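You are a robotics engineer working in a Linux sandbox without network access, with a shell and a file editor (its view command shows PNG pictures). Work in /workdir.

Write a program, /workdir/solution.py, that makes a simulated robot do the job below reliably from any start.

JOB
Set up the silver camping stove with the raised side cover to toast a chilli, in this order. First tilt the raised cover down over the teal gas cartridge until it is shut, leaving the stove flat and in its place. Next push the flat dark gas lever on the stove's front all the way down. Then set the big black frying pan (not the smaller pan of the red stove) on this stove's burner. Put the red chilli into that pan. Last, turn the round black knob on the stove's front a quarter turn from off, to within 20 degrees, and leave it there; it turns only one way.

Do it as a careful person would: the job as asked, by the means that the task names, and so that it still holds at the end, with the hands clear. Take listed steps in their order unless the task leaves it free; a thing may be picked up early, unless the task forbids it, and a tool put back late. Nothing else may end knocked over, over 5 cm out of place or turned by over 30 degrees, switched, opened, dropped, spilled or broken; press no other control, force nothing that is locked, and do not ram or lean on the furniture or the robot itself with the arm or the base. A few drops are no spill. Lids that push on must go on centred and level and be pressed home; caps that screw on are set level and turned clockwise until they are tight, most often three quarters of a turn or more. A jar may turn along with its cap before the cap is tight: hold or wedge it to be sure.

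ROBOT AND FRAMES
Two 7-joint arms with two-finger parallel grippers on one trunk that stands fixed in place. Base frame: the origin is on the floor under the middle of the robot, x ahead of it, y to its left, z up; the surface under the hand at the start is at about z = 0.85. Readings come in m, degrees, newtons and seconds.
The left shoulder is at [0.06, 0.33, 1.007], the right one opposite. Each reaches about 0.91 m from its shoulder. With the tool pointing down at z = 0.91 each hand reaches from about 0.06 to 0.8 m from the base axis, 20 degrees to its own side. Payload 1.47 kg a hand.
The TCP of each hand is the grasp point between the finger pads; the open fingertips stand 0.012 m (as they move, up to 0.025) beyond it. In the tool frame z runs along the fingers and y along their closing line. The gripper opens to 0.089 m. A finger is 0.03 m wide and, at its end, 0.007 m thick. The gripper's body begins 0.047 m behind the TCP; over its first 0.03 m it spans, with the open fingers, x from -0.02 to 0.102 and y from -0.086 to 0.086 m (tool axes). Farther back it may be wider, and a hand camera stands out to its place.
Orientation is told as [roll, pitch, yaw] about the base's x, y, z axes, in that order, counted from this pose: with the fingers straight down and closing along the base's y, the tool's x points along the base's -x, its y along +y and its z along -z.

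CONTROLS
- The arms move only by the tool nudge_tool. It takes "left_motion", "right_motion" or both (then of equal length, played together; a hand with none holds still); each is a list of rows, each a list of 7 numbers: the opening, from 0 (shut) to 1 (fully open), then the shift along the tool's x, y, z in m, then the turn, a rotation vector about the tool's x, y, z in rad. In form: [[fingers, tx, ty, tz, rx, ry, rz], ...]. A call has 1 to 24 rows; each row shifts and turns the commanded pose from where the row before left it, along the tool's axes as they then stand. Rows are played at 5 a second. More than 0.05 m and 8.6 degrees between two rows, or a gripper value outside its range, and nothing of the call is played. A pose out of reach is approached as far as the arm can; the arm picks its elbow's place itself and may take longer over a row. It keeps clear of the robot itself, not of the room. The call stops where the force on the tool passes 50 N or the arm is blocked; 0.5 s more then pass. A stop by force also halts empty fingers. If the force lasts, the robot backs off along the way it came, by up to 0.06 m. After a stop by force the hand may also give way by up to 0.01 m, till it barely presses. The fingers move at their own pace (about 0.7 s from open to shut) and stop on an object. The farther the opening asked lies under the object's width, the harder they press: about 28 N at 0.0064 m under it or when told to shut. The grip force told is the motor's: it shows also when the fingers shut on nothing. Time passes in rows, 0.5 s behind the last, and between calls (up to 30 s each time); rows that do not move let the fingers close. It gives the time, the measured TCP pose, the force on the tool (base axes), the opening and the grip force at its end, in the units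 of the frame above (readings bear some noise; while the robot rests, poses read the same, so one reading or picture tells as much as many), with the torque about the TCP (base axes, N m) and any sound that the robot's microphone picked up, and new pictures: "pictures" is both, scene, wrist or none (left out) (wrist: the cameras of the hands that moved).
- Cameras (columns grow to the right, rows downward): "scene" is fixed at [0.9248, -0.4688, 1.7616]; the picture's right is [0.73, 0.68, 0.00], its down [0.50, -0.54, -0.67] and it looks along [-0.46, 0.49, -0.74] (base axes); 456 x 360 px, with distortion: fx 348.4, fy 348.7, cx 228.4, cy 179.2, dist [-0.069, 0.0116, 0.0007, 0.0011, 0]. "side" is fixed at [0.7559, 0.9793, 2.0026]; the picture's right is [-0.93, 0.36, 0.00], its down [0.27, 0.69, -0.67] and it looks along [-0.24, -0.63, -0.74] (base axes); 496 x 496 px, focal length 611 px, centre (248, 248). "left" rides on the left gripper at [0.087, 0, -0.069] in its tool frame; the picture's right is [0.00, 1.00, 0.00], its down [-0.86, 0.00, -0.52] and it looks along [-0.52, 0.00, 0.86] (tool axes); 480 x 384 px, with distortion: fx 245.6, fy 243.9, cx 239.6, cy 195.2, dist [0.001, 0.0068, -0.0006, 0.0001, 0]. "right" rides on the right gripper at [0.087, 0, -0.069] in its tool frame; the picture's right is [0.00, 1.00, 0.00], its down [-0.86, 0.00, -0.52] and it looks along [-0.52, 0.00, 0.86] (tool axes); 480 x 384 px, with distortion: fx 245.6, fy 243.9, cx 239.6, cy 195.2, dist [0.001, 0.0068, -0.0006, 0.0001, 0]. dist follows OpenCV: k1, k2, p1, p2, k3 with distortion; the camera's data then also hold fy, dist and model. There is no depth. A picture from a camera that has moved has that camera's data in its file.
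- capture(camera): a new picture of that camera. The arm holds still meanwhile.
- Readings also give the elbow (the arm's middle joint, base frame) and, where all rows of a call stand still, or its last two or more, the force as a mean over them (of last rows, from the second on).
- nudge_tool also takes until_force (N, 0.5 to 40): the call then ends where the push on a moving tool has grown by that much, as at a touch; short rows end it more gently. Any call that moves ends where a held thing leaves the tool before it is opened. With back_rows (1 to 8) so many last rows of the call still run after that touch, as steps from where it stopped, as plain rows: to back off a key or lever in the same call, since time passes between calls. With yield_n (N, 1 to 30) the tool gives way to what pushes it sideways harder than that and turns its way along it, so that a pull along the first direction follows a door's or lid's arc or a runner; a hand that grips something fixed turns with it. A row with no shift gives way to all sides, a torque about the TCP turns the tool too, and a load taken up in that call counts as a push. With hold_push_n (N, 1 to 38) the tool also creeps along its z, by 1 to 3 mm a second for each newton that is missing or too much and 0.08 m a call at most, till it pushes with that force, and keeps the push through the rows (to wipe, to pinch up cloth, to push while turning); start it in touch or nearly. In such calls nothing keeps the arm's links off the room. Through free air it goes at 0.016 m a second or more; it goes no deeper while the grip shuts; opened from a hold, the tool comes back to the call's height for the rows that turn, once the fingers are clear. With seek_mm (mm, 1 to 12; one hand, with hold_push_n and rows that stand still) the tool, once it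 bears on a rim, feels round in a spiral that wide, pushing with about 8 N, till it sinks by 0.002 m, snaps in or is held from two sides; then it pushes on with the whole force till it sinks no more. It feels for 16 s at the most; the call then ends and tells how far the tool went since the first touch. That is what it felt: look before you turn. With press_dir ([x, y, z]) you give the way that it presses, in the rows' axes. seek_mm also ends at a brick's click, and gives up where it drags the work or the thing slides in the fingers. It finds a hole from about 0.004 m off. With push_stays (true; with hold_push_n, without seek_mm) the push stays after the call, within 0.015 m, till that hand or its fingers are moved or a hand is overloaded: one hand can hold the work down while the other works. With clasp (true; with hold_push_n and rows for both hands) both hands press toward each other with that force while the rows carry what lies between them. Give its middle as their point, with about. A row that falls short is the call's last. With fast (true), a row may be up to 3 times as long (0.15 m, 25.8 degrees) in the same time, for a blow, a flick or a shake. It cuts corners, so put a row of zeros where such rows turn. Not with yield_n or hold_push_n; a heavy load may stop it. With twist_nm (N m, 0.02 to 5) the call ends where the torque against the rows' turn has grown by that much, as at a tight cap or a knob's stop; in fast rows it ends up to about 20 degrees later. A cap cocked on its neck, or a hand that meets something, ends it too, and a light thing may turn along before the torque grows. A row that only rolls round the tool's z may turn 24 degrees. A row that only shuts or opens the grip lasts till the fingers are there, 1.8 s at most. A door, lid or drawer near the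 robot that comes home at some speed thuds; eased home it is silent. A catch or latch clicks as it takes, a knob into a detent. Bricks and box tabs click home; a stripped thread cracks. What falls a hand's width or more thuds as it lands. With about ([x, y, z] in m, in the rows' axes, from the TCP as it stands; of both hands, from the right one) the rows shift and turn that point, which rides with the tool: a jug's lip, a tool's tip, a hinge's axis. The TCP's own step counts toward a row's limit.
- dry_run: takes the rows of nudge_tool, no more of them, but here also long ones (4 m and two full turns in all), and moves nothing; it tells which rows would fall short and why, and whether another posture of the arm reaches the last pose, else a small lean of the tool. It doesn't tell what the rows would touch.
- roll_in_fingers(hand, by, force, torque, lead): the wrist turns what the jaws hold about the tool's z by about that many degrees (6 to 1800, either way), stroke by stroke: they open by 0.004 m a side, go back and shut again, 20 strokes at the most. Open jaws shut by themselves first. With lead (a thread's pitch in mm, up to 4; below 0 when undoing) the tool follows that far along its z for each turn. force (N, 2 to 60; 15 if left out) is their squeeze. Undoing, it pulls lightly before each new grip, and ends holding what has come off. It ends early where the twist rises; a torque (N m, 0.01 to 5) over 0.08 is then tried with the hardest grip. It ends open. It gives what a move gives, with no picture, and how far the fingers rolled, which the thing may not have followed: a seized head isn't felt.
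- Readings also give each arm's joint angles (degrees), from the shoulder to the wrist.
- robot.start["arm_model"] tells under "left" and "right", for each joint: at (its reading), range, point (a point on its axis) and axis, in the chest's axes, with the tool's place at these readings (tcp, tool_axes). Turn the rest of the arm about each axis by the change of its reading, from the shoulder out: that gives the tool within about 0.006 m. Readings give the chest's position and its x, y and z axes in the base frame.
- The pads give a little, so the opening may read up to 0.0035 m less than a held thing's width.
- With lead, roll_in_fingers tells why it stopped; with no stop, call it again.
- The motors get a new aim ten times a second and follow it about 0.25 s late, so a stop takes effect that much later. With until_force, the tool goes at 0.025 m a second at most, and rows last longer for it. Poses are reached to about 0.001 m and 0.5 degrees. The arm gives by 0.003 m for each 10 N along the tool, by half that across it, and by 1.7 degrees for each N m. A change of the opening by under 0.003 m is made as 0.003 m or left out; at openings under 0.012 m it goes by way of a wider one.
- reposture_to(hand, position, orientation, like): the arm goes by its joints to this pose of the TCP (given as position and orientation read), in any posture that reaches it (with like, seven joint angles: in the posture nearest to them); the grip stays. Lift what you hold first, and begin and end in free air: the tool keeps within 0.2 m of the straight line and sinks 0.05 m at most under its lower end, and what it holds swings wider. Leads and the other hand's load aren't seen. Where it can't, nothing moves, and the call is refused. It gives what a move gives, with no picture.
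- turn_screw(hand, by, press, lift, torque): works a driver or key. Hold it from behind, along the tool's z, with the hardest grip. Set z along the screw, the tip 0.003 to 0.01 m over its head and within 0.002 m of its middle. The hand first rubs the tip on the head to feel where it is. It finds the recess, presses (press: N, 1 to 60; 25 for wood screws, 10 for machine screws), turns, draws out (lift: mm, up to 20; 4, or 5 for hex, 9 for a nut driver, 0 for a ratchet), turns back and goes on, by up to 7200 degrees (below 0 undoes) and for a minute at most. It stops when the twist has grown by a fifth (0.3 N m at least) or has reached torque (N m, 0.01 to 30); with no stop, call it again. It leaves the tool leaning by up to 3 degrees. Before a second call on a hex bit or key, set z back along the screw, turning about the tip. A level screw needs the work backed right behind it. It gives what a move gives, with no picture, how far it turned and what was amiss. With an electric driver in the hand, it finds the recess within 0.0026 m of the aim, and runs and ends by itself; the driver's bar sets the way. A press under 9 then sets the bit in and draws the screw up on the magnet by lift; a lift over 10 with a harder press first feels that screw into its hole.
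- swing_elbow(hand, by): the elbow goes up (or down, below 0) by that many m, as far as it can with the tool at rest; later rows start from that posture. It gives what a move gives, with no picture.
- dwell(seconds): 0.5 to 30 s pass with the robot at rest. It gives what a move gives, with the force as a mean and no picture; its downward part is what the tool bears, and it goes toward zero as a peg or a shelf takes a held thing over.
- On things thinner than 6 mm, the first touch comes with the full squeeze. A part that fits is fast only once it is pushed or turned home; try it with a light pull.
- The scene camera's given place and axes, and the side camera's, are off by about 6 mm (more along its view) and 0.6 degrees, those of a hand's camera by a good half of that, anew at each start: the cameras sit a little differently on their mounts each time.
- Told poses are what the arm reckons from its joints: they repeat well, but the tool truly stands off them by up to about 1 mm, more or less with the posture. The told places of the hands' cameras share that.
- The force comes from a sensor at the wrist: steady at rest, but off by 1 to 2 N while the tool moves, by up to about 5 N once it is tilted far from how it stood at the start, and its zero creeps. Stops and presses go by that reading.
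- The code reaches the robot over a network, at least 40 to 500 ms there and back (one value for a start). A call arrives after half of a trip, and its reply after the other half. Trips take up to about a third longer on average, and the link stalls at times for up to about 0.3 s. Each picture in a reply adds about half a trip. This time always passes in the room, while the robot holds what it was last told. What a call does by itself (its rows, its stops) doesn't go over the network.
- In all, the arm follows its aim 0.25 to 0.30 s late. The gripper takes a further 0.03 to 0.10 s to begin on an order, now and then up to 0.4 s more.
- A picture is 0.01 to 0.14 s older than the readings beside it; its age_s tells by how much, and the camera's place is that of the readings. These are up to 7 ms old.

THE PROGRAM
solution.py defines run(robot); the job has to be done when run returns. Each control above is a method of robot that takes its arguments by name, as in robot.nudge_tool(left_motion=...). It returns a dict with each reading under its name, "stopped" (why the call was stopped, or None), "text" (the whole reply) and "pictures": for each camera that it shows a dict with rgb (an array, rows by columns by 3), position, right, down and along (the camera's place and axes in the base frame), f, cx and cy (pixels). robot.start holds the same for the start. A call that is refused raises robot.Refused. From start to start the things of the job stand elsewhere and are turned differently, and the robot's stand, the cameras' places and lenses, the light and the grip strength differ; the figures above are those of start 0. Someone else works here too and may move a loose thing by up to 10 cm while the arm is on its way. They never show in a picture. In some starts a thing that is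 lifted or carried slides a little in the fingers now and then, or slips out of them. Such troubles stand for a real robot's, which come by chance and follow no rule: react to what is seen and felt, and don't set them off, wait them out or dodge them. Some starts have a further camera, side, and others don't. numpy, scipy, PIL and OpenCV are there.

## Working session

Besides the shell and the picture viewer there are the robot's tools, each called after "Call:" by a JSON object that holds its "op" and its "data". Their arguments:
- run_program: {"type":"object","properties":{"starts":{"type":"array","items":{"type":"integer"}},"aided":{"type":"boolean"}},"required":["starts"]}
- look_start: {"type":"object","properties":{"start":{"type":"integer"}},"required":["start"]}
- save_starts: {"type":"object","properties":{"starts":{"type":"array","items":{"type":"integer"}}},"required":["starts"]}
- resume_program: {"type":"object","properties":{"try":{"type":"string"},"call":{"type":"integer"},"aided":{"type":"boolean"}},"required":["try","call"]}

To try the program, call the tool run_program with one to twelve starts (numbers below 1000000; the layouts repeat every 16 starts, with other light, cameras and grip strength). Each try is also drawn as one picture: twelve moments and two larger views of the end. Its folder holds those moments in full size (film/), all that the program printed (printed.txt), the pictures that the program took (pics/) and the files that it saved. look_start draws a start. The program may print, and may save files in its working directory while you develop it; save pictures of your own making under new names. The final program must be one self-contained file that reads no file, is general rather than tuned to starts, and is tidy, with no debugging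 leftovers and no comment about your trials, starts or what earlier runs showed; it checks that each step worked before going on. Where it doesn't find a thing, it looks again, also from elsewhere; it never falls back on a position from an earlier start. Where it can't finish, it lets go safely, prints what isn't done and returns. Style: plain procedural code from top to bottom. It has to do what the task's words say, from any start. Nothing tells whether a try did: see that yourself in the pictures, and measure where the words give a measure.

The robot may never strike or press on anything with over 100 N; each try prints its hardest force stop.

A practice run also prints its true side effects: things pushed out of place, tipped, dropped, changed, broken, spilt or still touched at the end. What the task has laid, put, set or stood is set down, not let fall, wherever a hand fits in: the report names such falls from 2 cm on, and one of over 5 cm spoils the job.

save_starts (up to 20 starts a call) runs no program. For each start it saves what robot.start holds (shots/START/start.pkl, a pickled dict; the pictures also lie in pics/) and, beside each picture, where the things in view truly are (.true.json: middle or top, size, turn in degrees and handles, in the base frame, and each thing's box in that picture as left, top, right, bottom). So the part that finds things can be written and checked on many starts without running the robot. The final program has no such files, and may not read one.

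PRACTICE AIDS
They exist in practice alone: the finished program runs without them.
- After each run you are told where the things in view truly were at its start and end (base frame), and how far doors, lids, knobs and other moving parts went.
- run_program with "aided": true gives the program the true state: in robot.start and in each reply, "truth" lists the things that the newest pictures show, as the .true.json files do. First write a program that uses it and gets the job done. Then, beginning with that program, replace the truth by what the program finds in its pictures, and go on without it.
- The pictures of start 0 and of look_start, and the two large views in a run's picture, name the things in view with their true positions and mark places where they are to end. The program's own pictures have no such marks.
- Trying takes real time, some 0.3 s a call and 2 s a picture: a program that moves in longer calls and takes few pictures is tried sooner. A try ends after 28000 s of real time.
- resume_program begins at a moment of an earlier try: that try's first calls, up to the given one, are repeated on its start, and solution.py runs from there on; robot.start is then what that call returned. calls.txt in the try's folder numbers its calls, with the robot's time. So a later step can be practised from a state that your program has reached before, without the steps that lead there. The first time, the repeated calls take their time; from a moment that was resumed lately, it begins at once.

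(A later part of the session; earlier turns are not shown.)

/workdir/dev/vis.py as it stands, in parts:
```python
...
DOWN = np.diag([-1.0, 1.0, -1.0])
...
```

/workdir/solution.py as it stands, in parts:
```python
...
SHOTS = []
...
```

View /workdir/view/a.png

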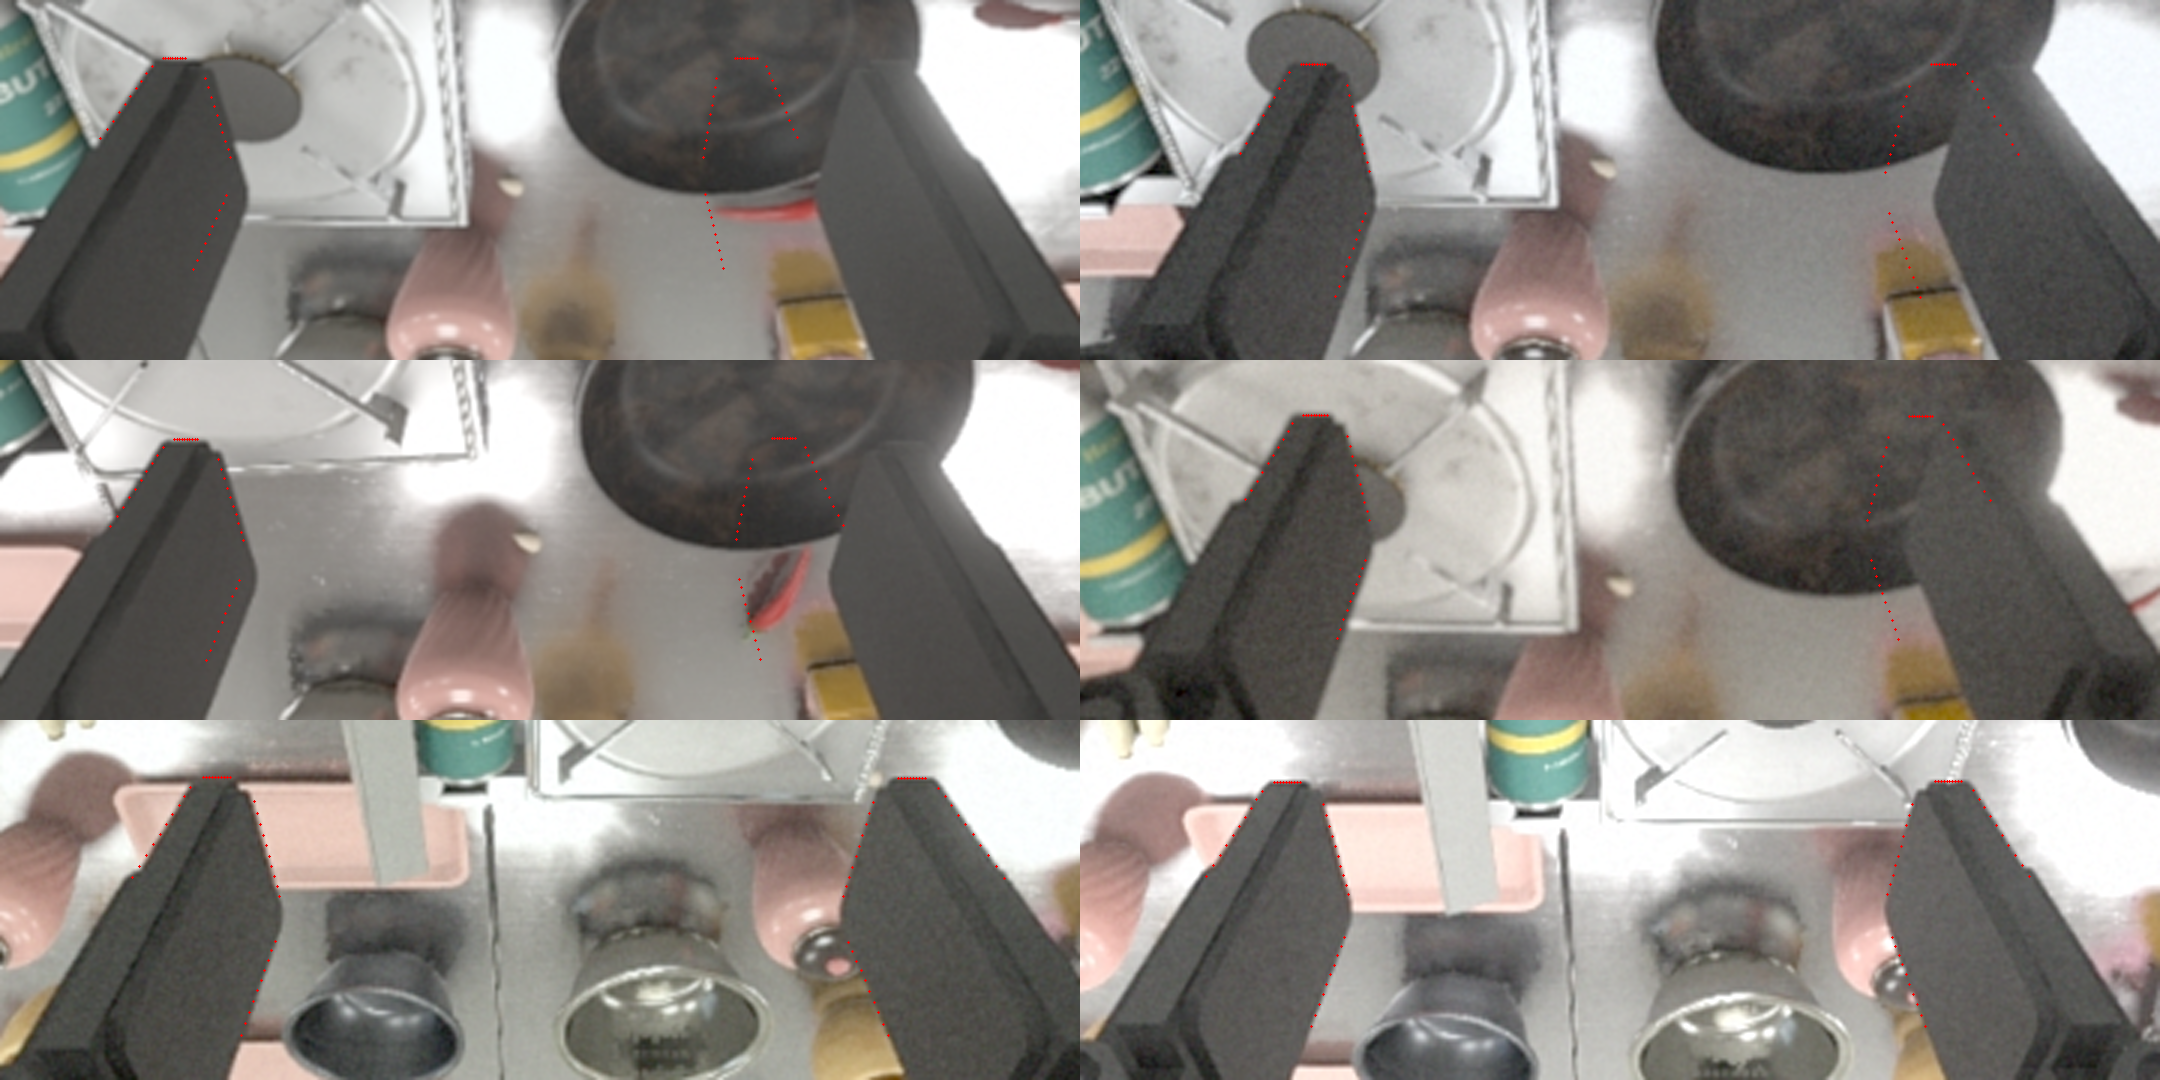

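```bash
cd /workdir && cat > /tmp/f3.py <<'E'
import sys; sys.path.insert(0,'dev')
from vis import *
import pickle,glob
np.set_printoptions(precision=4,suppress=True)
for f in sorted(glob.glob('runs/*/shots.pkl')):
    print(f)
    for s in pickle.load(open(f,'rb'))[:12]:
        if s['pose'] is None: continue
        p,R=s['pose']; v=s['pic']
        print('  ',s['cam'],s['tag'],R.T@(v['position']-p),R.T@v['along'],R.T@v['right'])
for i in (1,3):
  s=pickle.load(open(f'shots/{i}/start.pkl','rb'))
  for h in('left','right'):
    v=s['pictures'][h]; R=Rotation.from_euler('xyz',s[h+'_orientation'],degrees=True).as_matrix()@DOWN
    print(i,h,R.T@(v['position']-s[h+'_position']),R.T@v['along'],R.T@v['right'])
E
python3 /tmp/f3.py
```

```text
runs/002_start1/shots.pkl
   right 0 [ 0.0863  0.     -0.0697] [-0.5176 -0.0009  0.8557] [-0.0026  1.     -0.0006]
   right 1 [ 0.085   0.0005 -0.0696] [-0.5175 -0.0014  0.8557] [-0.002   1.      0.0003]
   right 2 [ 0.0854  0.0006 -0.0702] [-0.5154 -0.0022  0.8569] [-0.0024  1.      0.0011]
   right 3 [ 0.0863  0.0001 -0.0697] [-0.519   0.0001  0.8548] [-0.0005  1.     -0.0004]
   right 4 [ 0.0862  0.0001 -0.0687] [-0.5175 -0.0009  0.8558] [-0.001   1.      0.0004]
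   right 5 [ 0.086  -0.0001 -0.0691] [-0.5176 -0.0012  0.8556] [-0.      1.      0.0014]
   right 6 [ 0.0862  0.0003 -0.0694] [-0.5182  0.0004  0.8553] [-0.0024  1.     -0.0018]
   right 7 [ 0.0865 -0.0007 -0.0696] [-0.5181 -0.0016  0.8553] [-0.0022  1.      0.0007]
   right 8 [ 0.0861 -0.0004 -0.0697] [-0.5165  0.0002  0.8563] [-0.0018  1.     -0.0013]
   right 9 [ 0.0864 -0.0005 -0.0694] [-0.518  -0.0018  0.8555] [-0.0016  0.9999  0.0012]
   left 0 [ 0.0888  0.0009 -0.0684] [-0.5207 -0.0035  0.8538] [-0.0031  1.      0.0021]
   left 1 [ 0.0882  0.0011 -0.0689] [-0.5165 -0.0012  0.8563] [-0.0015  1.      0.0005]
runs/003_start1/shots.pkl
   right pre [ 0.0861  0.0006 -0.0698] [-0.5181 -0.0008  0.8553] [-0.0008  1.      0.0005]
   right 72 [ 0.086   0.0001 -0.0695] [-0.5174 -0.0008  0.8558] [-0.0018  1.     -0.0002]
   right 65 [ 0.0863  0.0004 -0.0696] [-0.5173 -0.0013  0.8558] [-0.0015  1.      0.0006]
   right 55 [ 0.0857  0.     -0.0695] [-0.5174 -0.0009  0.8558] [-0.0016  1.      0.0001]
   right 45 [ 0.0859  0.0005 -0.07  ] [-0.5173 -0.0012  0.8558] [-0.0017  1.      0.0003]
   right 35 [ 0.086   0.0003 -0.0693] [-0.5185 -0.0008  0.8551] [-0.0017  1.     -0.0001]
   right 25 [ 0.0863  0.0002 -0.0696] [-0.517  -0.0011  0.8559] [-0.0021  1.      0.    ]
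   right 15 [ 0.0861  0.0003 -0.0696] [-0.5181 -0.0009  0.8553] [-0.0011  1.      0.0004]
   right 8 [ 0.086  -0.0003 -0.0694] [-0.5177  0.0002  0.8556] [-0.0011  1.     -0.0008]
   right 4 [ 0.0862  0.0001 -0.0692] [-0.5174 -0.0001  0.8558] [-0.0012  1.     -0.0007]
   right shut [ 0.0856  0.0002 -0.0696] [-0.5169 -0.0014  0.856 ] [-0.0028  1.     -0.0001]
   right over lever [ 0.086   0.0002 -0.0693] [-0.5184  0.0005  0.8552] [-0.0015  1.     -0.0016]
runs/005_start1/shots.pkl
   left above [ 0.0867  0.0013 -0.0695] [-0.5185 -0.0004  0.8551] [-0.001  1.    -0.   ]
   left at [ 0.0866  0.0022 -0.0697] [-0.5165 -0.0026  0.8563] [-0.0021  1.      0.0018]
   left lift [ 0.0867  0.0019 -0.0695] [-0.5172 -0.0003  0.856 ] [-0.0015  1.     -0.0004]
   left above [ 0.0876  0.0018 -0.0697] [-0.5173 -0.0011  0.8558] [-0.0012  1.      0.0005]
   left at [ 0.0876  0.0016 -0.0699] [-0.5181 -0.0012  0.8553] [-0.0025  1.     -0.0003]
   left lift [ 0.0875  0.002  -0.0693] [-0.5168 -0.0015  0.8562] [-0.002   1.0001  0.0004]
   left above [ 0.0865  0.0028 -0.0693] [-0.5159 -0.0008  0.8567] [-0.0032  1.0001 -0.001 ]
   left at [ 0.0872  0.0021 -0.0699] [-0.5157 -0.0032  0.8568] [-0.0032  0.9999  0.0019]
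   left lift [ 0.0861  0.0021 -0.07  ] [-0.5123 -0.0051  0.8588] [-0.0009  1.      0.0053]
runs/006_start1/shots.pkl
   left over [ 0.0864  0.0016 -0.0703] [-0.5165 -0.0017  0.8564] [-0.0018  0.9999  0.001 ]
   left above [ 0.0878  0.0019 -0.0687] [-0.518  -0.0007  0.8555] [-0.0012  1.      0.    ]
   left at [ 0.0877  0.0019 -0.0694] [-0.5168 -0.0006  0.8561] [-0.0018  0.9999 -0.0004]
   left lift [ 0.0878  0.001  -0.0697] [-0.5186 -0.003   0.855 ] [-0.0029  1.      0.0017]
   left off [ 0.0876  0.0012 -0.068 ] [-0.5174  0.      0.8558] [-0.0018  1.     -0.0011]
   right knob [ 0.0861  0.     -0.0695] [-0.5205  0.0005  0.8539] [-0.0014  1.     -0.0014]
   right knob30 [ 0.086  -0.0004 -0.0694] [-0.5167 -0.0008  0.8562] [-0.0016  1.      0.    ]
   right knob30 [ 0.0858  0.     -0.0694] [-0.5172  0.0006  0.8557] [ 0.      1.     -0.0007]
runs/007_start1/shots.pkl
   left  [ 0.0878  0.0018 -0.0697] [-0.518  -0.0016  0.8555] [-0.0018  1.0001  0.0006]
   left  [ 0.0874  0.0018 -0.069 ] [-0.518  -0.001   0.8553] [-0.0018  1.      0.0001]
   left  [ 0.088   0.0014 -0.0686] [-0.5182 -0.0012  0.8552] [-0.0016  1.      0.0004]
runs/008_start1/shots.pkl
   left  [ 0.0878  0.0018 -0.0697] [-0.518  -0.0016  0.8555] [-0.0018  1.0001  0.0006]
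   left  [ 0.0874  0.0018 -0.069 ] [-0.518  -0.001   0.8553] [-0.0018  1.      0.0001]
   left  [ 0.0877  0.0018 -0.0688] [-0.5179 -0.0014  0.8555] [-0.0016  1.      0.0006]
runs/009_start3/shots.pkl
   left  [ 0.086  -0.0021 -0.0694] [-0.5173  0.0012  0.8558] [ 0.0014  1.0001 -0.0006]
   left  [ 0.0861 -0.002  -0.0685] [-0.5175  0.0034  0.8557] [ 0.0031  1.     -0.0021]
   left  [ 0.0864 -0.0022 -0.0686] [-0.5178  0.0016  0.8555] [ 0.0009  1.     -0.0015]
   left  [ 0.0861 -0.0024 -0.0689] [-0.5172  0.0015  0.8559] [ 0.0017  1.     -0.0008]
   left  [ 0.0863 -0.0019 -0.0686] [-0.5163  0.0024  0.8564] [ 0.0018  0.9999 -0.0018]
   left  [ 0.0862 -0.0017 -0.0689] [-0.5172  0.0029  0.8559] [ 0.0029  1.     -0.0017]
   left  [ 0.0861 -0.0019 -0.0687] [-0.5179  0.0024  0.8555] [ 0.003   0.9999 -0.001 ]
   left  [ 0.086  -0.0023 -0.0692] [-0.5173  0.0026  0.8558] [ 0.0029  1.0001 -0.0014]
   left  [ 0.0864 -0.0018 -0.0683] [-0.5172  0.0019  0.8558] [ 0.0026  1.0001 -0.0005]
   left  [ 0.0864 -0.002  -0.0686] [-0.5176  0.0015  0.8556] [ 0.0028  1.0001 -0.0001]
   left  [ 0.0864 -0.002  -0.0688] [-0.5165  0.0026  0.8563] [ 0.0028  1.0001 -0.0013]
   left  [ 0.086  -0.0022 -0.0689] [-0.5168  0.0023  0.8561] [ 0.0028  0.9999 -0.0011]
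runs/010_start1/shots.pkl
   right  [ 0.0862  0.0002 -0.0693] [-0.5172 -0.002   0.8559] [-0.001   1.      0.0016]
   right  [ 0.0859  0.0001 -0.0692] [-0.5173 -0.0023  0.8558] [-0.0023  1.0001  0.0013]
   right  [ 0.0856  0.0003 -0.0695] [-0.5174 -0.0014  0.8557] [-0.0025  1.      0.0003]
   right  [ 0.0869 -0.0004 -0.0683] [-0.5173 -0.0021  0.8558] [-0.0035  1.      0.0004]
1 left [ 0.0882  0.0011 -0.0687] [-0.5176 -0.001   0.8556] [-0.0013  1.      0.0004]
1 right [ 0.0859 -0.0002 -0.0694] [-0.5183 -0.0009  0.8552] [-0.0022  1.     -0.0002]
3 left [ 0.0852 -0.001  -0.0687] [-0.5172  0.0012  0.8559] [ 0.0018  1.     -0.0003]
3 right [ 0.0872 -0.0001 -0.0693] [-0.5174  0.0016  0.8558] [ 0.0025  1.     -0.0004]
```

```bash
cd /workdir && cat > /tmp/m.py <<'E'
import pickle, numpy as np, cv2, json
ims=[]
for i in range(16):
    s=pickle.load(open(f'shots/{i}/start.pkl','rb'))
    im=s['pictures']['left']['rgb'][:,:,::-1].copy()
    T={}
    for c in ('scene','left','right','side'):
        try: T.update({t['name']:t for t in json.load(open(f'shots/{i}/pics/000_{c}.true.json'))['things']})
        except Exception: pass
    print(i,[ (T[n]['centre'][:2],T[n]['yaw']) if n in T else None for n in('silver stove','frying pan','chilli')], T['silver stove cartridge cover']['now'])
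    cv2.putText(im,str(i),(5,25),0,0.8,(0,255,255),2); ims.append(im)
cv2.imwrite('view/a.png',np.vstack([np.hstack(ims[k:k+4]) for k in range(0,16,4)]))
E
python3 /tmp/m.py
```

```text
0 [([0.52, -0.136], 166.0), ([0.535, 0.2], 180.0), ([0.737, 0.4], -13.0)] 70.1
1 [([0.565, -0.093], 180.0), ([0.485, 0.25], 180.0), ([0.759, 0.435], -148.0)] 70.0
2 [([0.467, -0.046], -176.0), ([0.485, 0.3], 180.0), ([0.783, 0.348], -16.0)] 70.1
3 [([0.515, -0.143], 180.0), ([0.435, 0.2], 180.0), ([0.587, 0.462], -140.0)] 70.0
4 [([0.496, -0.09], 172.0), ([0.485, 0.25], 180.0), ([0.701, 0.473], 38.0)] 70.1
5 [([0.615, -0.093], 180.0), ([0.535, 0.25], 180.0), ([0.791, 0.324], 101.0)] 70.0
6 [([0.565, -0.093], 180.0), ([0.485, 0.25], 180.0), ([0.784, 0.422], 8.0)] 70.0
7 [([0.501, -0.093], 178.0), ([0.435, 0.25], 180.0), ([0.733, 0.462], -83.0)] 70.1
8 [([0.565, -0.093], 180.0), ([0.485, 0.25], 180.0), ([0.68, 0.526], -10.0)] 70.0
9 [([0.615, -0.093], 180.0), ([0.535, 0.25], 180.0), ([0.794, 0.469], -58.0)] 70.0
10 [([0.613, -0.104], -179.0), ([0.535, 0.25], 180.0), ([0.714, 0.493], 26.0)] 70.1
11 [([0.566, -0.099], 179.0), ([0.585, 0.25], 180.0), ([0.779, 0.516], 179.0)] 70.1
12 [([0.565, -0.143], 180.0), ([0.485, 0.2], 180.0), ([0.72, 0.454], -148.0)] 70.0
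13 [([0.515, -0.093], 180.0), ([0.435, 0.25], 180.0), ([0.632, 0.456], -122.0)] 70.0
14 [([0.615, -0.143], 180.0), ([0.535, 0.2], 180.0), ([0.668, 0.443], -85.0)] 70.0
15 [([0.515, -0.093], 180.0), ([0.435, 0.25], 180.0), ([0.712, 0.441], -76.0)] 70.0
```

View /workdir/view/a.png

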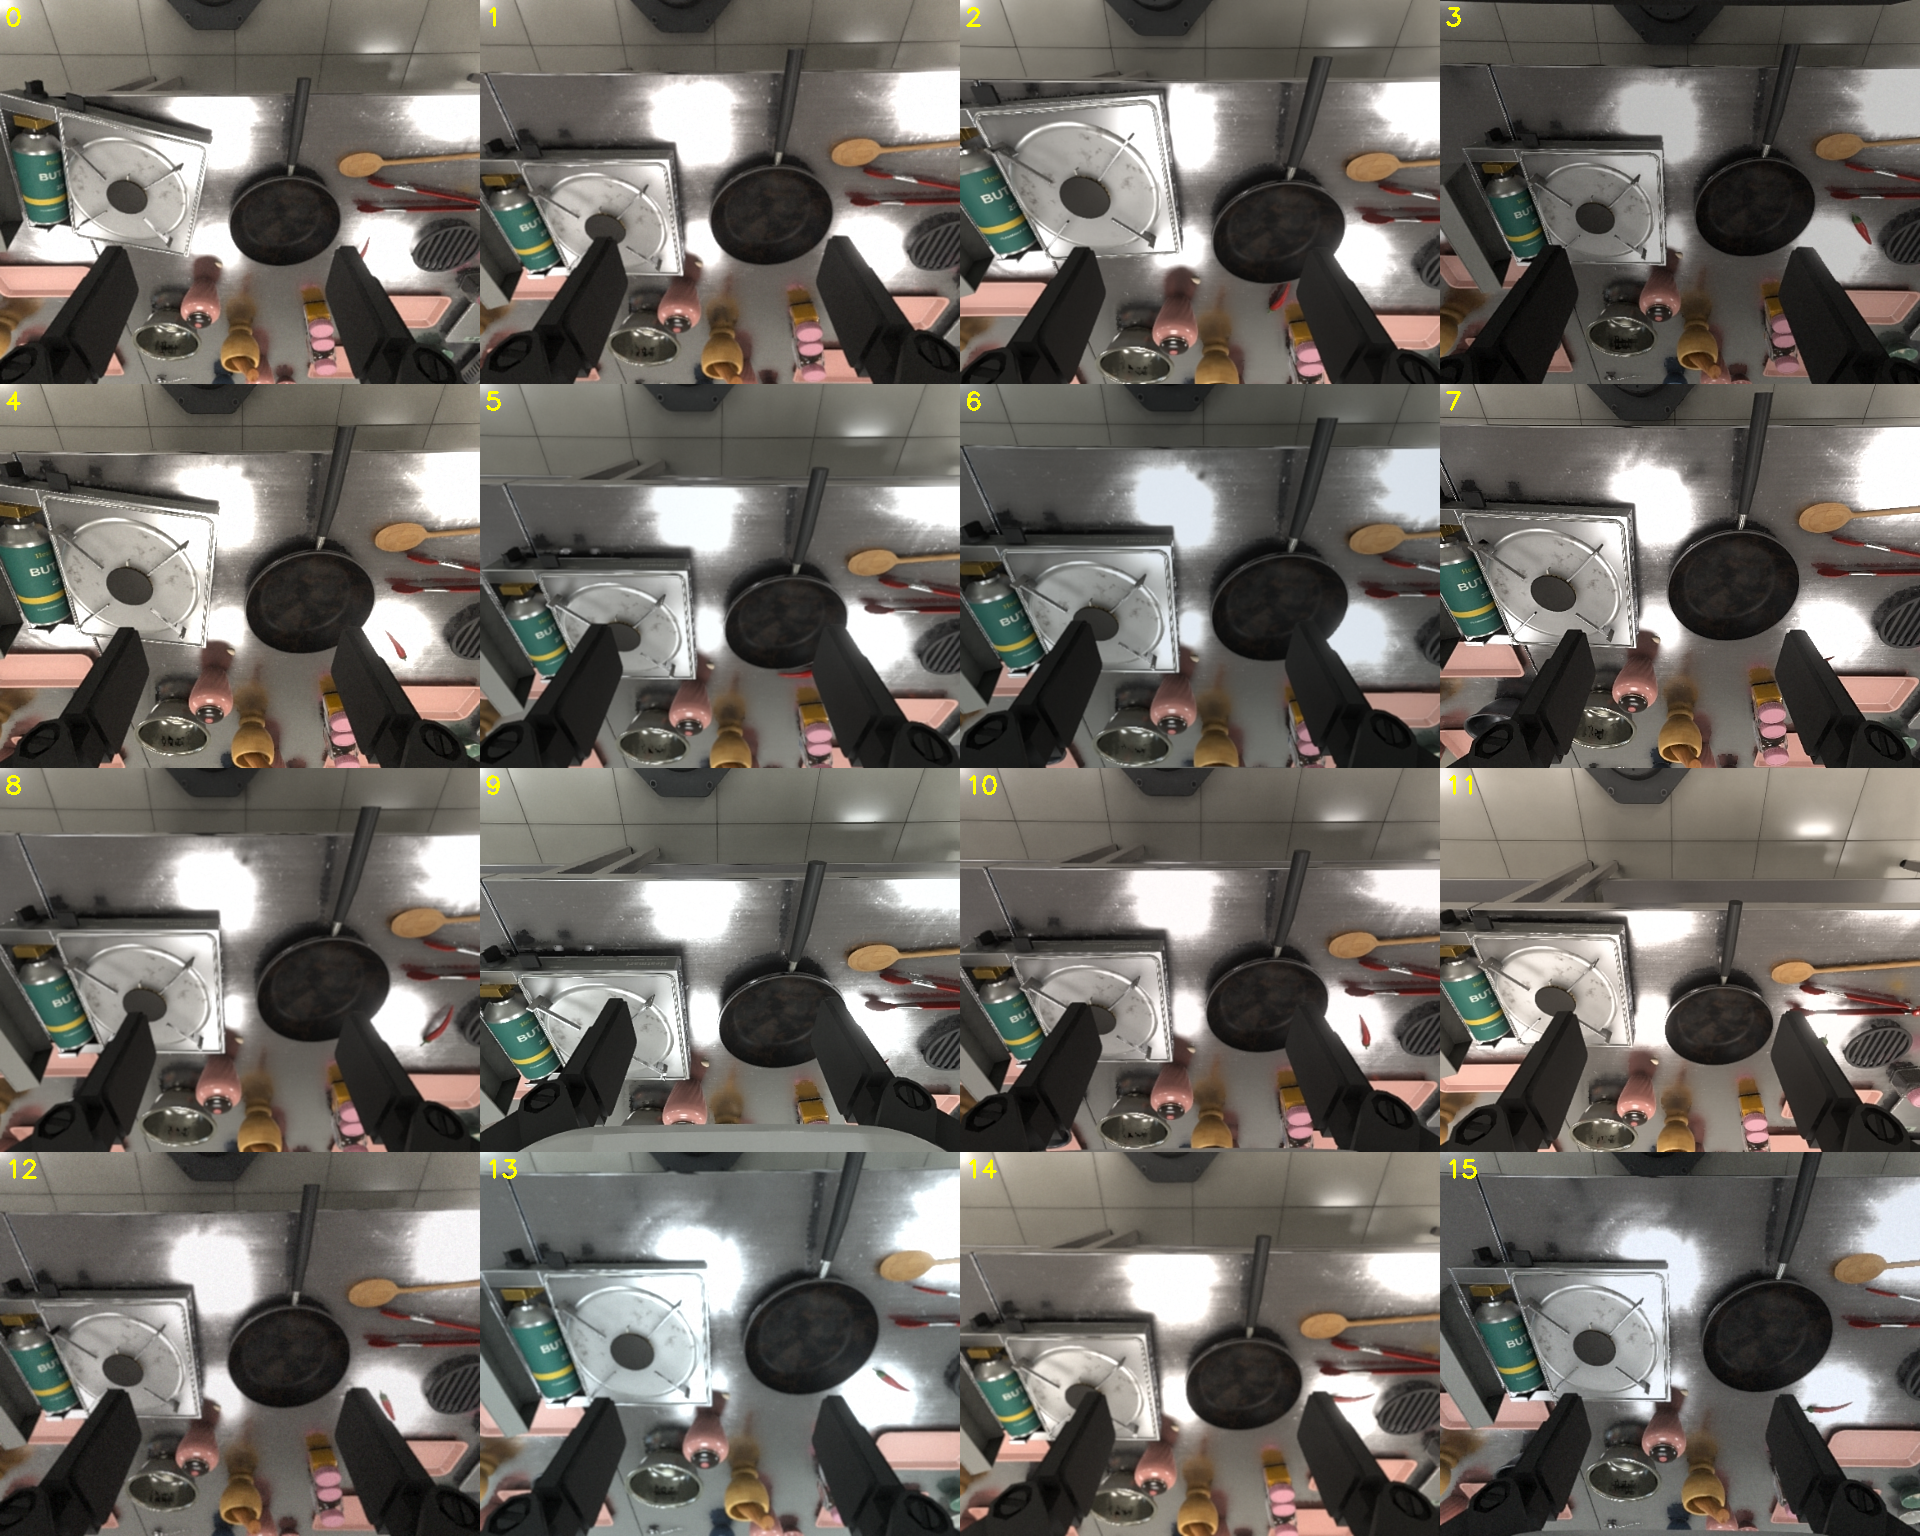

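```bash
cd /workdir && cat > dev/head.py <<'E'
"""Sets up the silver camping stove: cover, gas lever, frying pan, chilli, knob.

Everything is found with the hand cameras. A thing's pose is [x, y, lift, yaw]: its
place in the base frame, how far it stands above the counter, and its turn in degrees.
"""
import itertools

import cv2
import numpy as np
from scipy.spatial.transform import Rotation

X, Y, Z = np.eye(3)
DOWN = np.diag([-1.0, 1.0, -1.0])
COUNTER = 0.85
TIP = 0.0245                        # shut fingertips beyond the TCP
FULL_GAP = 0.0888
LEFT_SHOULDER = np.array([0.06, 0.33, 1.007])
HOME = {'left': ([0.42, 0.27, 1.22], 15, [10, 0, 0, 85, 0, 100, -155]),
        'right': ([0.36, -0.33, 1.2], -25, [30, 0, -30, 85, 0, 95, -155])}

# The stove's own frame: x toward its back, y to its left, z above the floor.
BURNER = np.array([0.0, 0.035, 0.931])
HINGE = np.array([0.0, -0.166, 0.91])
COVER_TOP = 0.9425
LEVER = np.array([-0.158, -0.053, 0.901])
LEVER_TRAVEL = 0.022
KNOB = np.array([-0.16, -0.12, 0.885])

# The pan's own frame: the handle points along -x.
PAN_RADIUS = 0.12
PAN_RIM = 0.8935
PAN_FLOOR = 0.854
ON_BURNER = BURNER[2] - COUNTER

readings = {}
mount_error = {'left': np.zeros(3), 'right': np.zeros(3)}


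# ---------------------------------------------------------------- geometry

def rot(axis, degrees):
    return Rotation.from_rotvec(np.radians(degrees) * np.asarray(axis, float)).as_matrix()


def heading(vector):
    return np.degrees(np.arctan2(vector[1], vector[0]))


def turned(yaw, points):
    """Points turned about z; several yaws give several sets of points."""
    cos, sin = np.cos(np.radians(yaw)), np.sin(np.radians(yaw))
    x, y, z = np.moveaxis(np.asarray(points, float), -1, 0)
    return np.stack(np.broadcast_arrays(cos * x - sin * y, sin * x + cos * y, z), -1)


def on(thing, points):
    """Points of a thing's own frame in the base frame."""
    return thing[:3] + turned(thing[3], points)


def apart(first, second):
    return np.linalg.norm(first[:2] - second[:2])


# ---------------------------------------------------------------- moving

def tool_pose(hand):
    turn = Rotation.from_euler('xyz', readings[hand + '_orientation'], degrees=True)
    return np.array(readings[hand + '_position']), turn.as_matrix() @ DOWN


def rows_through(hand, poses, opening, step, turn):
    position, axes = tool_pose(hand)
    rows = []
    for goal, goal_axes in poses:
        spin = Rotation.from_matrix(axes.T @ goal_axes).as_rotvec()
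        count = int(max(np.linalg.norm(goal - position) / step, np.degrees(np.linalg.norm(spin)) / turn)) + 1
        for _ in range(count):
            shift = axes.T @ (goal - position) / count
            rows.append([float(value) for value in (opening, *shift, *(spin / count))])
            axes = axes @ Rotation.from_rotvec(spin / count).as_matrix()
        position = goal
    return rows


def play(robot, hand, rows, **options):
    """Plays the rows; tells whether they ran to their end."""
    for first in range(0, len(rows), 24):
        readings.update(robot.nudge_tool(**{hand + '_motion': rows[first:first + 24]}, **options))
        if readings['stopped']:
            return False
    return True


def move(robot, hand, poses, opening, step=0.04, **options):
    """Moves the TCP through (position, axes) poses; tells whether it arrived."""
    finished = play(robot, hand, rows_through(hand, poses, opening, step, 8), **options)
    return finished and np.linalg.norm(tool_pose(hand)[0] - poses[-1][0]) < 0.012


def shift(robot, hand, offset, opening, step=0.04, **options):
    position, axes = tool_pose(hand)
    return move(robot, hand, [(position + offset, axes)], opening, step, **options)


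def set_fingers(robot, hand, *openings):
    play(robot, hand, [[float(opening), 0, 0, 0, 0, 0, 0] for opening in openings])


def in_reach(robot, hand, poses):
    rows = rows_through(hand, poses, 1, 1.0, 60)
    return 'fall short' not in robot.dry_run(**{hand + '_motion': rows})['text']


def rise(robot, hand, height, opening):
    missing = height - tool_pose(hand)[0][2]
    if missing > 0.005:
        shift(robot, hand, missing * Z, opening)


def go_home(robot, hand):
    """Takes the open hand to its own side, with the wrist unwound."""
    position, yaw, posture = HOME[hand]
    rise(robot, hand, 1.08, min(1.0, max(0.0, readings[hand + '_finger_gap'] / FULL_GAP)))
    try:
        readings.update(robot.reposture_to(hand=hand, position=position, orientation=[0, 0, yaw], like=posture))
    except robot.Refused:
        pass
    move(robot, hand, [(np.array(position), rot(Z, yaw) @ DOWN)], 1)


def look(robot, hand):
    """A new picture from a hand's camera, with the camera's place corrected."""
    view = dict(robot.capture(camera=hand)['pictures'][hand])
    view['position'] = view['position'] + tool_pose(hand)[1] @ mount_error[hand]
    return view


def look_from(robot, hand, camera, yaw, pitch=0):
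    """Brings the open hand's camera to a place and looks; pitch turns the view toward the robot."""
    axes = rot(Z, yaw) @ rot(Y, pitch) @ DOWN
    move(robot, hand, [(camera - axes @ [0.087, 0, -0.069], axes)], 1)
    return look(robot, hand)


E
cat > dev/steps0.py <<'E'
def easy_yaw(hand, place):
    az = heading(place - LEFT_SHOULDER * [1, 1 if hand == 'left' else -1, 1])
    return max(0, az + 15) if hand == 'left' else min(0, az - 15)

def stove_view(robot, stove, tag):
    TAG[0] = tag
    return look_from(robot, 'right', on(stove, [-0.165, -0.07, 1.125]), stove[3], 10)

def pan_view(robot, pan, tag):
    TAG[0] = tag
    yaw = easy_yaw('left', pan[:3])
    return look_from(robot, 'left', pan[:3] + turned(yaw, [-0.125, 0, PAN_RIM + 0.33]), yaw, 12)

def run(robot):
    readings.update(robot.start)
    for hand in ('left', 'right'):
        go_home(robot, hand); say('home', hand); TAG[0] = 'home'; look(robot, hand)
    TAG[0] = 'survey_stove'; look_from(robot, 'right', np.array([0.32, -0.15, 1.3]), 0, 0); say('survey', 'right')
    stove = true_stove(robot)
    stove_view(robot, stove, 'stove_open'); say('fine', 'right')
    H = rot(Z, stove[3]) @ DOWN
    arc = [(on(stove, HINGE + rot(X, a) @ [0, 0.068, 0.029] + [0, -0.007, TIP]), H) for a in (100, 85, 70, 55, 40, 25, 12)]
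    move(robot, 'right', [(arc[0][0] + 0.06 * Z, H)], 0); say('over cover', 'right')
    TAG[0] = 'over_cover'; look(robot, 'right')
    move(robot, 'right', arc + [(arc[-1][0] - 0.02 * Z, H)], 0, step=0.02, until_force=6); say('cover', 'right')
    rise(robot, 'right', 1.02, 0)
    stove = true_stove(robot)
    stove_view(robot, stove, 'stove_shut')
    H = rot(Z, stove[3]) @ DOWN
    top = on(stove, LEVER) + TIP * Z
    move(robot, 'right', [(top + 0.09 * Z, H), (top + 0.02 * Z, H)], 0)
    move(robot, 'right', [(top - 0.032 * Z, H)], 0, step=0.003, until_force=10); say('lever', 'right')
    rise(robot, 'right', 1.02, 0)
    stove_view(robot, stove, 'stove_lever')
    go_home(robot, 'right')
    TAG[0] = 'survey_pan'; look_from(robot, 'left', np.array([0.38, 0.24, 1.3]), 5, 5)
    for attempt in range(3):
        pan = true_pan(robot)
        pan_view(robot, pan, 'pan'); say('panview', 'left')
        def grasp(pan):
            H = rot(Z, pan[3] + 60) @ rot(X, -30) @ DOWN
            return on(pan, turned(150, [0.1035, 0, 0.866])) - TIP * H[:, 2], H
        pan = true_pan(robot)
        g, H = grasp(pan)
        move(robot, 'left', [(g - 0.09 * H[:, 2], H)], 1); TAG[0] = 'pan_pre'; look(robot, 'left')
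        if apart(true_pan(robot), pan) > 0.004:
            print('PAN MOVED', pan, true_pan(robot)); continue
        set_fingers(robot, 'left', 0.3, 0.3)
        move(robot, 'left', [(g, H)], 0.3, step=0.01, until_force=8); say('at rim', 'left')
        set_fingers(robot, 'left', 0, 0, 0); say('shut', 'left')
        ok = move(robot, 'left', [(g + (0.11 - pan[2]) * Z, H)], 0, step=0.012); say('lift', 'left')
        TAG[0] = 'pan_held'; look(robot, 'left')
        goal = np.array([*on(stove, BURNER)[:2], ON_BURNER, stove[3]])
        g, H = grasp(goal)
        if ok:
            ok = move(robot, 'left', [(g + 0.029 * Z, H)], 0, step=0.025); say('over', 'left')
            TAG[0] = 'pan_over'; look(robot, 'left')
        if ok:
            move(robot, 'left', [(g - 0.012 * Z, H)], 0, step=0.003, until_force=4); say('down', 'left')
        set_fingers(robot, 'left', 0.25, 0.25, 0.25)
        shift(robot, 'left', -0.08 * tool_pose('left')[1][:, 2], 0.25, step=0.015)
        pan = true_pan(robot); print('pan off', pan - goal)
        pan_view(robot, pan, 'pan_placed'); say('panview', 'left')
        if apart(pan, goal) < 0.015: break
    TAG[0] = 'survey_chilli'; look_from(robot, 'left', np.array([0.5, 0.38, 1.2]), 25, 0); say('survey', 'left')
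    for attempt in range(4):
        ch = true_chilli(robot)
        if apart(ch, pan) < 0.09: break
        az = heading(ch[:3] - LEFT_SHOULDER)
        rel = (ch[3] - az + 10) % 180 - 10
        rel += 180 * (rel > 125)
        def pick(ch, lean):
            H = rot(turned(az, Y), -lean) @ rot(Z, az + rel) @ DOWN
            return on(ch, [0.022, 0, COUNTER]) - TIP * H[:, 2], H
        p0 = LEFT_SHOULDER * [1, 1, 0] + turned(az, [min(0.55, apart(ch, LEFT_SHOULDER)), 0, 1.08])
        now = heading(tool_pose('left')[1] @ -X) - heading(tool_pose('left')[0] - LEFT_SHOULDER)
        now = (now + 45) % 360 - 45
        move(robot, 'left', [(p0, rot(Z, az + r) @ DOWN) for r in np.linspace(now, rel, 4)[1:]], 1); say('turned', 'left')
        for lean in range(0, 36, 4):
            g, H = pick(ch, lean)
            if in_reach(robot, 'left', [(g - 0.075 * H[:, 2] + 0.01 * turned(az, X), H), (g + 0.01 * turned(az, X), H)]): break
        print('rel', rel, 'lean', lean, 'dist', apart(g, LEFT_SHOULDER))
        move(robot, 'left', [(g - 0.075 * H[:, 2], H)], 1); say('hover', 'left')
        TAG[0] = 'chilli_pre'; look(robot, 'left')
        if apart(true_chilli(robot), ch) > 0.004:
            print('CHILLI MOVED', ch, true_chilli(robot)); rise(robot, 'left', 1.0, 1); continue
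        move(robot, 'left', [(g - 0.035 * H[:, 2], H)], 0.4, step=0.015)
        TAG[0] = 'chilli_near'; look(robot, 'left')
        move(robot, 'left', [(g - 0.004 * Z, H)], 0.4, step=0.002, until_force=4); say('touch', 'left')
        shift(robot, 'left', 0.002 * Z, 0.4); say('up', 'left')
        mm = 19.0; log = []
        while mm > 6:
            o = mm / 88.8
            set_fingers(robot, 'left', o + 0.05, o, o)
            f = readings['left_grip_force']; log.append((mm, round(readings['left_finger_gap'] * 1000, 1), f, readings['left_force'][2]))
            if f > 4.5: break
            mm -= 1.5 if f < 1.5 else 0.8
        print(log)
        TAG[0] = 'chilli_grip'; look(robot, 'left')
        ok = shift(robot, 'left', -0.04 * H[:, 2], o, step=0.01); say('lifted', 'left')
        TAG[0] = 'chilli_held'; look(robot, 'left')
        az2 = heading(pan[:3] - LEFT_SHOULDER)
        H2 = rot(Z, az2 + max(rel, 20)) @ DOWN
        along = H2 @ H.T @ turned(ch[3], X)
        drop = on(pan, [0, 0, PAN_FLOOR + TIP]) + 0.02 * along
        side = on(pan, [0, 0, 0]) * [1, 1, 0] + 0.24 * Y + 1.03 * Z
        if ok:
            ok = move(robot, 'left', [(side, H2), (drop * [1, 1, 0] + 1.03 * Z, H2), (drop + 0.02 * Z, H2)], o, step=0.025); say('over pan', 'left')
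            TAG[0] = 'chilli_over'; look(robot, 'left')
        if ok:
            move(robot, 'left', [(drop - 0.003 * Z, H2)], o, step=0.002, until_force=2.5); say('set', 'left')
        set_fingers(robot, 'left', 0.4, 0.4)
        shift(robot, 'left', 0.07 * Z, 0.4, step=0.015)
        go_home(robot, 'left')
        pan_view(robot, pan, 'chilli_placed')
    go_home(robot, 'left')
    stove = true_stove(robot)
    stove_view(robot, stove, 'stove_pan')
    H = rot(Z, stove[3]) @ DOWN
    TAG[0] = 'knob_off'; look_from(robot, 'right', on(stove, KNOB + [-0.11, 0, 0.14]), stove[3], 0); say('knobview', 'right')
    K = lambda y, z: (on(stove, KNOB + [-0.002, y, z + TIP]), H)
    move(robot, 'right', [K(-0.02, 0.05)], 0, step=0.01)
    move(robot, 'right', [K(-0.021, 0.009), K(0.003, 0.009)], 0, step=0.004, until_force=8); say('sweep', 'right')
    move(robot, 'right', [K(0.003, 0.0)], 0, step=0.001, until_force=7); say('press', 'right')
    shift(robot, 'right', 0.05 * Z, 0, step=0.01)
    TAG[0] = 'knob_on'; look_from(robot, 'right', on(stove, KNOB + [-0.11, 0, 0.14]), stove[3], 0)
    print('knob', TRUTH['silver stove knob']['now'])
    go_home(robot, 'right')
E
cat > dev/tail.py <<'E'

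# ---- development only
import pickle
np.set_printoptions(precision=4, suppress=True)
TAG = ['']; TRUTH = {}; SHOTS = []
def absorb(r):
    t = r.get('truth') or []
    if isinstance(t, dict): t = t.get('things', t)
    TRUTH.update({x['name']: x for x in t})
    return [x['name'] for x in t]
def look(robot, hand):
    r = robot.capture(camera=hand); names = absorb(r)
    raw = dict(r['pictures'][hand]); view = dict(raw)
    view['position'] = view['position'] + tool_pose(hand)[1] @ mount_error[hand]
    import sys
    tag = TAG[0] or '/'.join(sys._getframe(k).f_code.co_name for k in (3, 2, 1))
    SHOTS.append(1)
    pickle.dump(dict(tag=tag, cam=hand, pic=raw, truth=dict(TRUTH), seen=names, pose=tool_pose(hand), gap=readings[hand + '_finger_gap'], mount=mount_error[hand]), open('shot%02d.pkl' % len(SHOTS), 'wb'))
    return view
def fresh(robot, name):
    if name not in absorb(robot.capture(camera='scene')): absorb(robot.capture(camera='left'))
    return TRUTH[name]
def true_stove(robot):
    t = fresh(robot, 'silver stove'); return np.array([*t['centre'][:2], 0, t['yaw'] % 360 - 180])
def true_pan(robot):
    t = fresh(robot, 'frying pan'); yaw = t['yaw'] % 360 - 180
    return np.array([*(np.array(t['centre']) + turned(yaw, [0.0855, 0, 0]))[:2], t['foot_top_z'][0] - 0.85, yaw])
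def true_chilli(robot):
    t = fresh(robot, 'chilli'); return np.array([*t['centre'][:2], t['foot_top_z'][0] - 0.85, t['yaw']])
def say(tag, hand):
    r = readings
    print(tag, r['t'], r[hand + '_position'], r[hand + '_orientation'], 'F', r[hand + '_force'], 'gap', r[hand + '_finger_gap'], r[hand + '_grip_force'], 'q', [round(q) for q in r[hand + '_joint angles']], 'el', round(r[hand + '_elbow'][2], 2), str(r['stopped'])[-45:], [l for l in r['text'].split('\n') if 'heard' in l] or '', file=LOG, flush=True)
LOG = open('log.txt', 'w')
E
cat dev/head.py dev/steps0.py dev/tail.py > solution.py && python3 -c "import ast;ast.parse(open('solution.py').read())"; df -h /workdir | tail -1
```

```text
/dev/vda        252G  1.7G   80G   3% /
```

Call:
{"op": "run_program", "data": {"starts": [0,9], "aided": true}}

```text
start 0: the program ran to its end; ended at 158 s after 100 calls; force stops 0; side effects: none; picture: runs/012_start0/film.png
truly, at the start (base frame, m): silver stove cartridge cover middle [0.475, -0.303, 0.96], turned to 70.1 degrees (shut 0.0, open 110.0); silver stove gas lever middle [0.363, -0.151, 0.898], slid to 0.0 (shut 0.0, open 0.022); frying pan middle [0.535, 0.2, 0.884], turned 180.0 degrees; silver stove ring top [0.529, -0.102, 0.931], turned 166.0 degrees; chilli middle [0.737, 0.4, 0.86], turned -13.0 degrees; silver stove knob middle [0.349, -0.216, 0.885], turned to 0.0 degrees (shut 0.0, open 140.0); silver stove middle [0.52, -0.136, 0.894], turned 166.0 degrees; silver stove gas valve middle [0.391, -0.227, 0.895], slid to 0.0 (shut 0.0, open 0.011); gas cartridge middle [0.491, -0.252, 0.902], turned -24.0 degrees; silver stove cartridge clamp middle [0.592, -0.278, 0.908], slid to 0.0 (shut 0.0, open 0.012)
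truly, at the end (base frame, m): silver stove cartridge cover middle [0.487, -0.253, 0.934], turned to -0.0 degrees (shut 0.0, open 110.0); silver stove gas lever middle [0.363, -0.151, 0.876], slid to 0.022 (shut 0.0, open 0.022); frying pan middle [0.449, -0.082, 0.965], turned 170.0 degrees; silver stove ring top [0.529, -0.102, 0.931], turned 166.0 degrees; chilli middle [0.528, -0.097, 0.942], turned -51.0 degrees; silver stove knob middle [0.349, -0.216, 0.885], turned to 89.0 degrees (shut 0.0, open 140.0); silver stove middle [0.52, -0.136, 0.894], turned 166.0 degrees; silver stove gas valve middle [0.402, -0.23, 0.895], slid to 0.011 (shut 0.0, open 0.011); gas cartridge middle [0.491, -0.252, 0.902], turned 31.0 degrees; silver stove cartridge clamp middle [0.581, -0.275, 0.908], slid to 0.0122 (shut 0.0, open 0.012); wooden spoon middle [0.48, 0.45, 0.858], turned -85.0 degrees
truly, parts that move: silver stove cartridge cover turns from 0 (shut) to 110 (open) degrees: 70.1 at the start, -0 to 70.1 on the way, -0 at the end; silver stove gas lever slides from 0 (shut) to 22 (open) mm: 0 at the start, 0 to 22 on the way, 22 at the end; silver stove knob turns from 0 (shut) to 140 (open) degrees: 0 at the start, 0 to 89 on the way, 89 at the end; silver stove gas valve slides from 0 (shut) to 11 (open) mm: 0 at the start, 0 to 11 on the way, 11 at the end; silver stove cartridge clamp slides from 0 (shut) to 12 (open) mm: 0 at the start, 0 to 12.2 on the way, 12.2 at the end
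pan off [0.0047 0.0052 0.     4.    ]
rel 341.09674634172836 lean 4 dist 0.6997500245822356
[(19.0, 18.9, 0.1, 0.1), (17.5, 17.3, 0.3, 0.1), (16.0, 16.1, 0.0, 0.0), (14.5, 14.7, 0.0, 0.1), (13.0, 13.6, 1.7, 0.1), (12.2, 13.6, 3.2, -0.1), (11.399999999999999, 13.6, 6.6, 0.2)]
knob 89.0

start 9: the program ran to its end; ended at 189 s after 131 calls; force stops 0; side effects: cold chilli was dropped, not set down; chilli was let fall 7 cm into its place; picture: runs/012_start9/film.png
truly, at the start (base frame, m): silver stove cartridge cover middle [0.612, -0.266, 0.96], turned to 70.0 degrees (shut 0.0, open 110.0); silver stove gas lever middle [0.467, -0.146, 0.898], slid to 0.0 (shut 0.0, open 0.022); frying pan middle [0.535, 0.25, 0.884], turned 180.0 degrees; silver stove ring top [0.615, -0.058, 0.931], turned 180.0 degrees; chilli middle [0.794, 0.469, 0.86], turned -58.0 degrees; silver stove knob middle [0.47, -0.213, 0.885], turned to 0.0 degrees (shut 0.0, open 140.0); silver stove middle [0.615, -0.093, 0.894], turned 180.0 degrees; silver stove gas valve middle [0.513, -0.213, 0.895], slid to 0.0 (shut 0.0, open 0.011); gas cartridge middle [0.615, -0.213, 0.902], turned 7.0 degrees
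truly, at the end (base frame, m): silver stove cartridge cover middle [0.612, -0.215, 0.934], turned to -0.0 degrees (shut 0.0, open 110.0); silver stove gas lever middle [0.467, -0.146, 0.876], slid to 0.022 (shut 0.0, open 0.022); frying pan middle [0.532, -0.057, 0.965], turned -176.0 degrees; silver stove ring top [0.615, -0.058, 0.931], turned 180.0 degrees; chilli middle [0.624, -0.049, 0.942], turned -130.0 degrees; silver stove knob middle [0.47, -0.213, 0.885], turned to 90.6 degrees (shut 0.0, open 140.0); silver stove middle [0.615, -0.093, 0.894], turned 180.0 degrees; gas cartridge middle [0.616, -0.213, 0.902], turned 12.0 degrees; wooden spoon middle [0.48, 0.5, 0.858], turned -85.0 degrees
truly, parts that move: silver stove cartridge cover turns from 0 (shut) to 110 (open) degrees: 70 at the start, -0 to 70 on the way, -0 at the end; silver stove gas lever slides from 0 (shut) to 22 (open) mm: 0 at the start, 0 to 22 on the way, 22 at the end; silver stove knob turns from 0 (shut) to 140 (open) degrees: 0 at the start, 0 to 90.6 on the way, 90.6 at the end; silver stove gas valve slides from 0 (shut) to 11 (open) mm: 0 at the start, 0 to 11 on the way, 11 at the end; silver stove cartridge clamp slides from 0 (shut) to 12 (open) mm: 0 at the start, 0 to 0 on the way, 0 at the end
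pan off [0.0023 0.007  0.     4.    ]
rel 111.27669323349033 lean 12 dist 0.7502150172830019
[(19.0, 18.8, 0.0, -0.2), (17.5, 16.8, 0.1, -0.4), (16.0, 16.0, 0.0, -0.4), (14.5, 14.8, 0.1, -0.4), (13.0, 12.4, 0.0, -0.5), (11.5, 11.6, 0.1, -0.5), (10.0, 10.0, 0.0, -0.5), (8.5, 8.4, 0.0, -0.3), (7.0, 6.8, 0.0, -0.4)]
rel 91.21944297858346 lean 4 dist 0.7085771882255322
[(19.0, 18.8, 0.1, -0.4), (17.5, 17.6, 0.1, -0.6), (16.0, 15.6, 0.0, -0.5), (14.5, 15.6, 2.0, -0.6), (13.7, 15.6, 4.7, -0.4)]
knob 90.6
```

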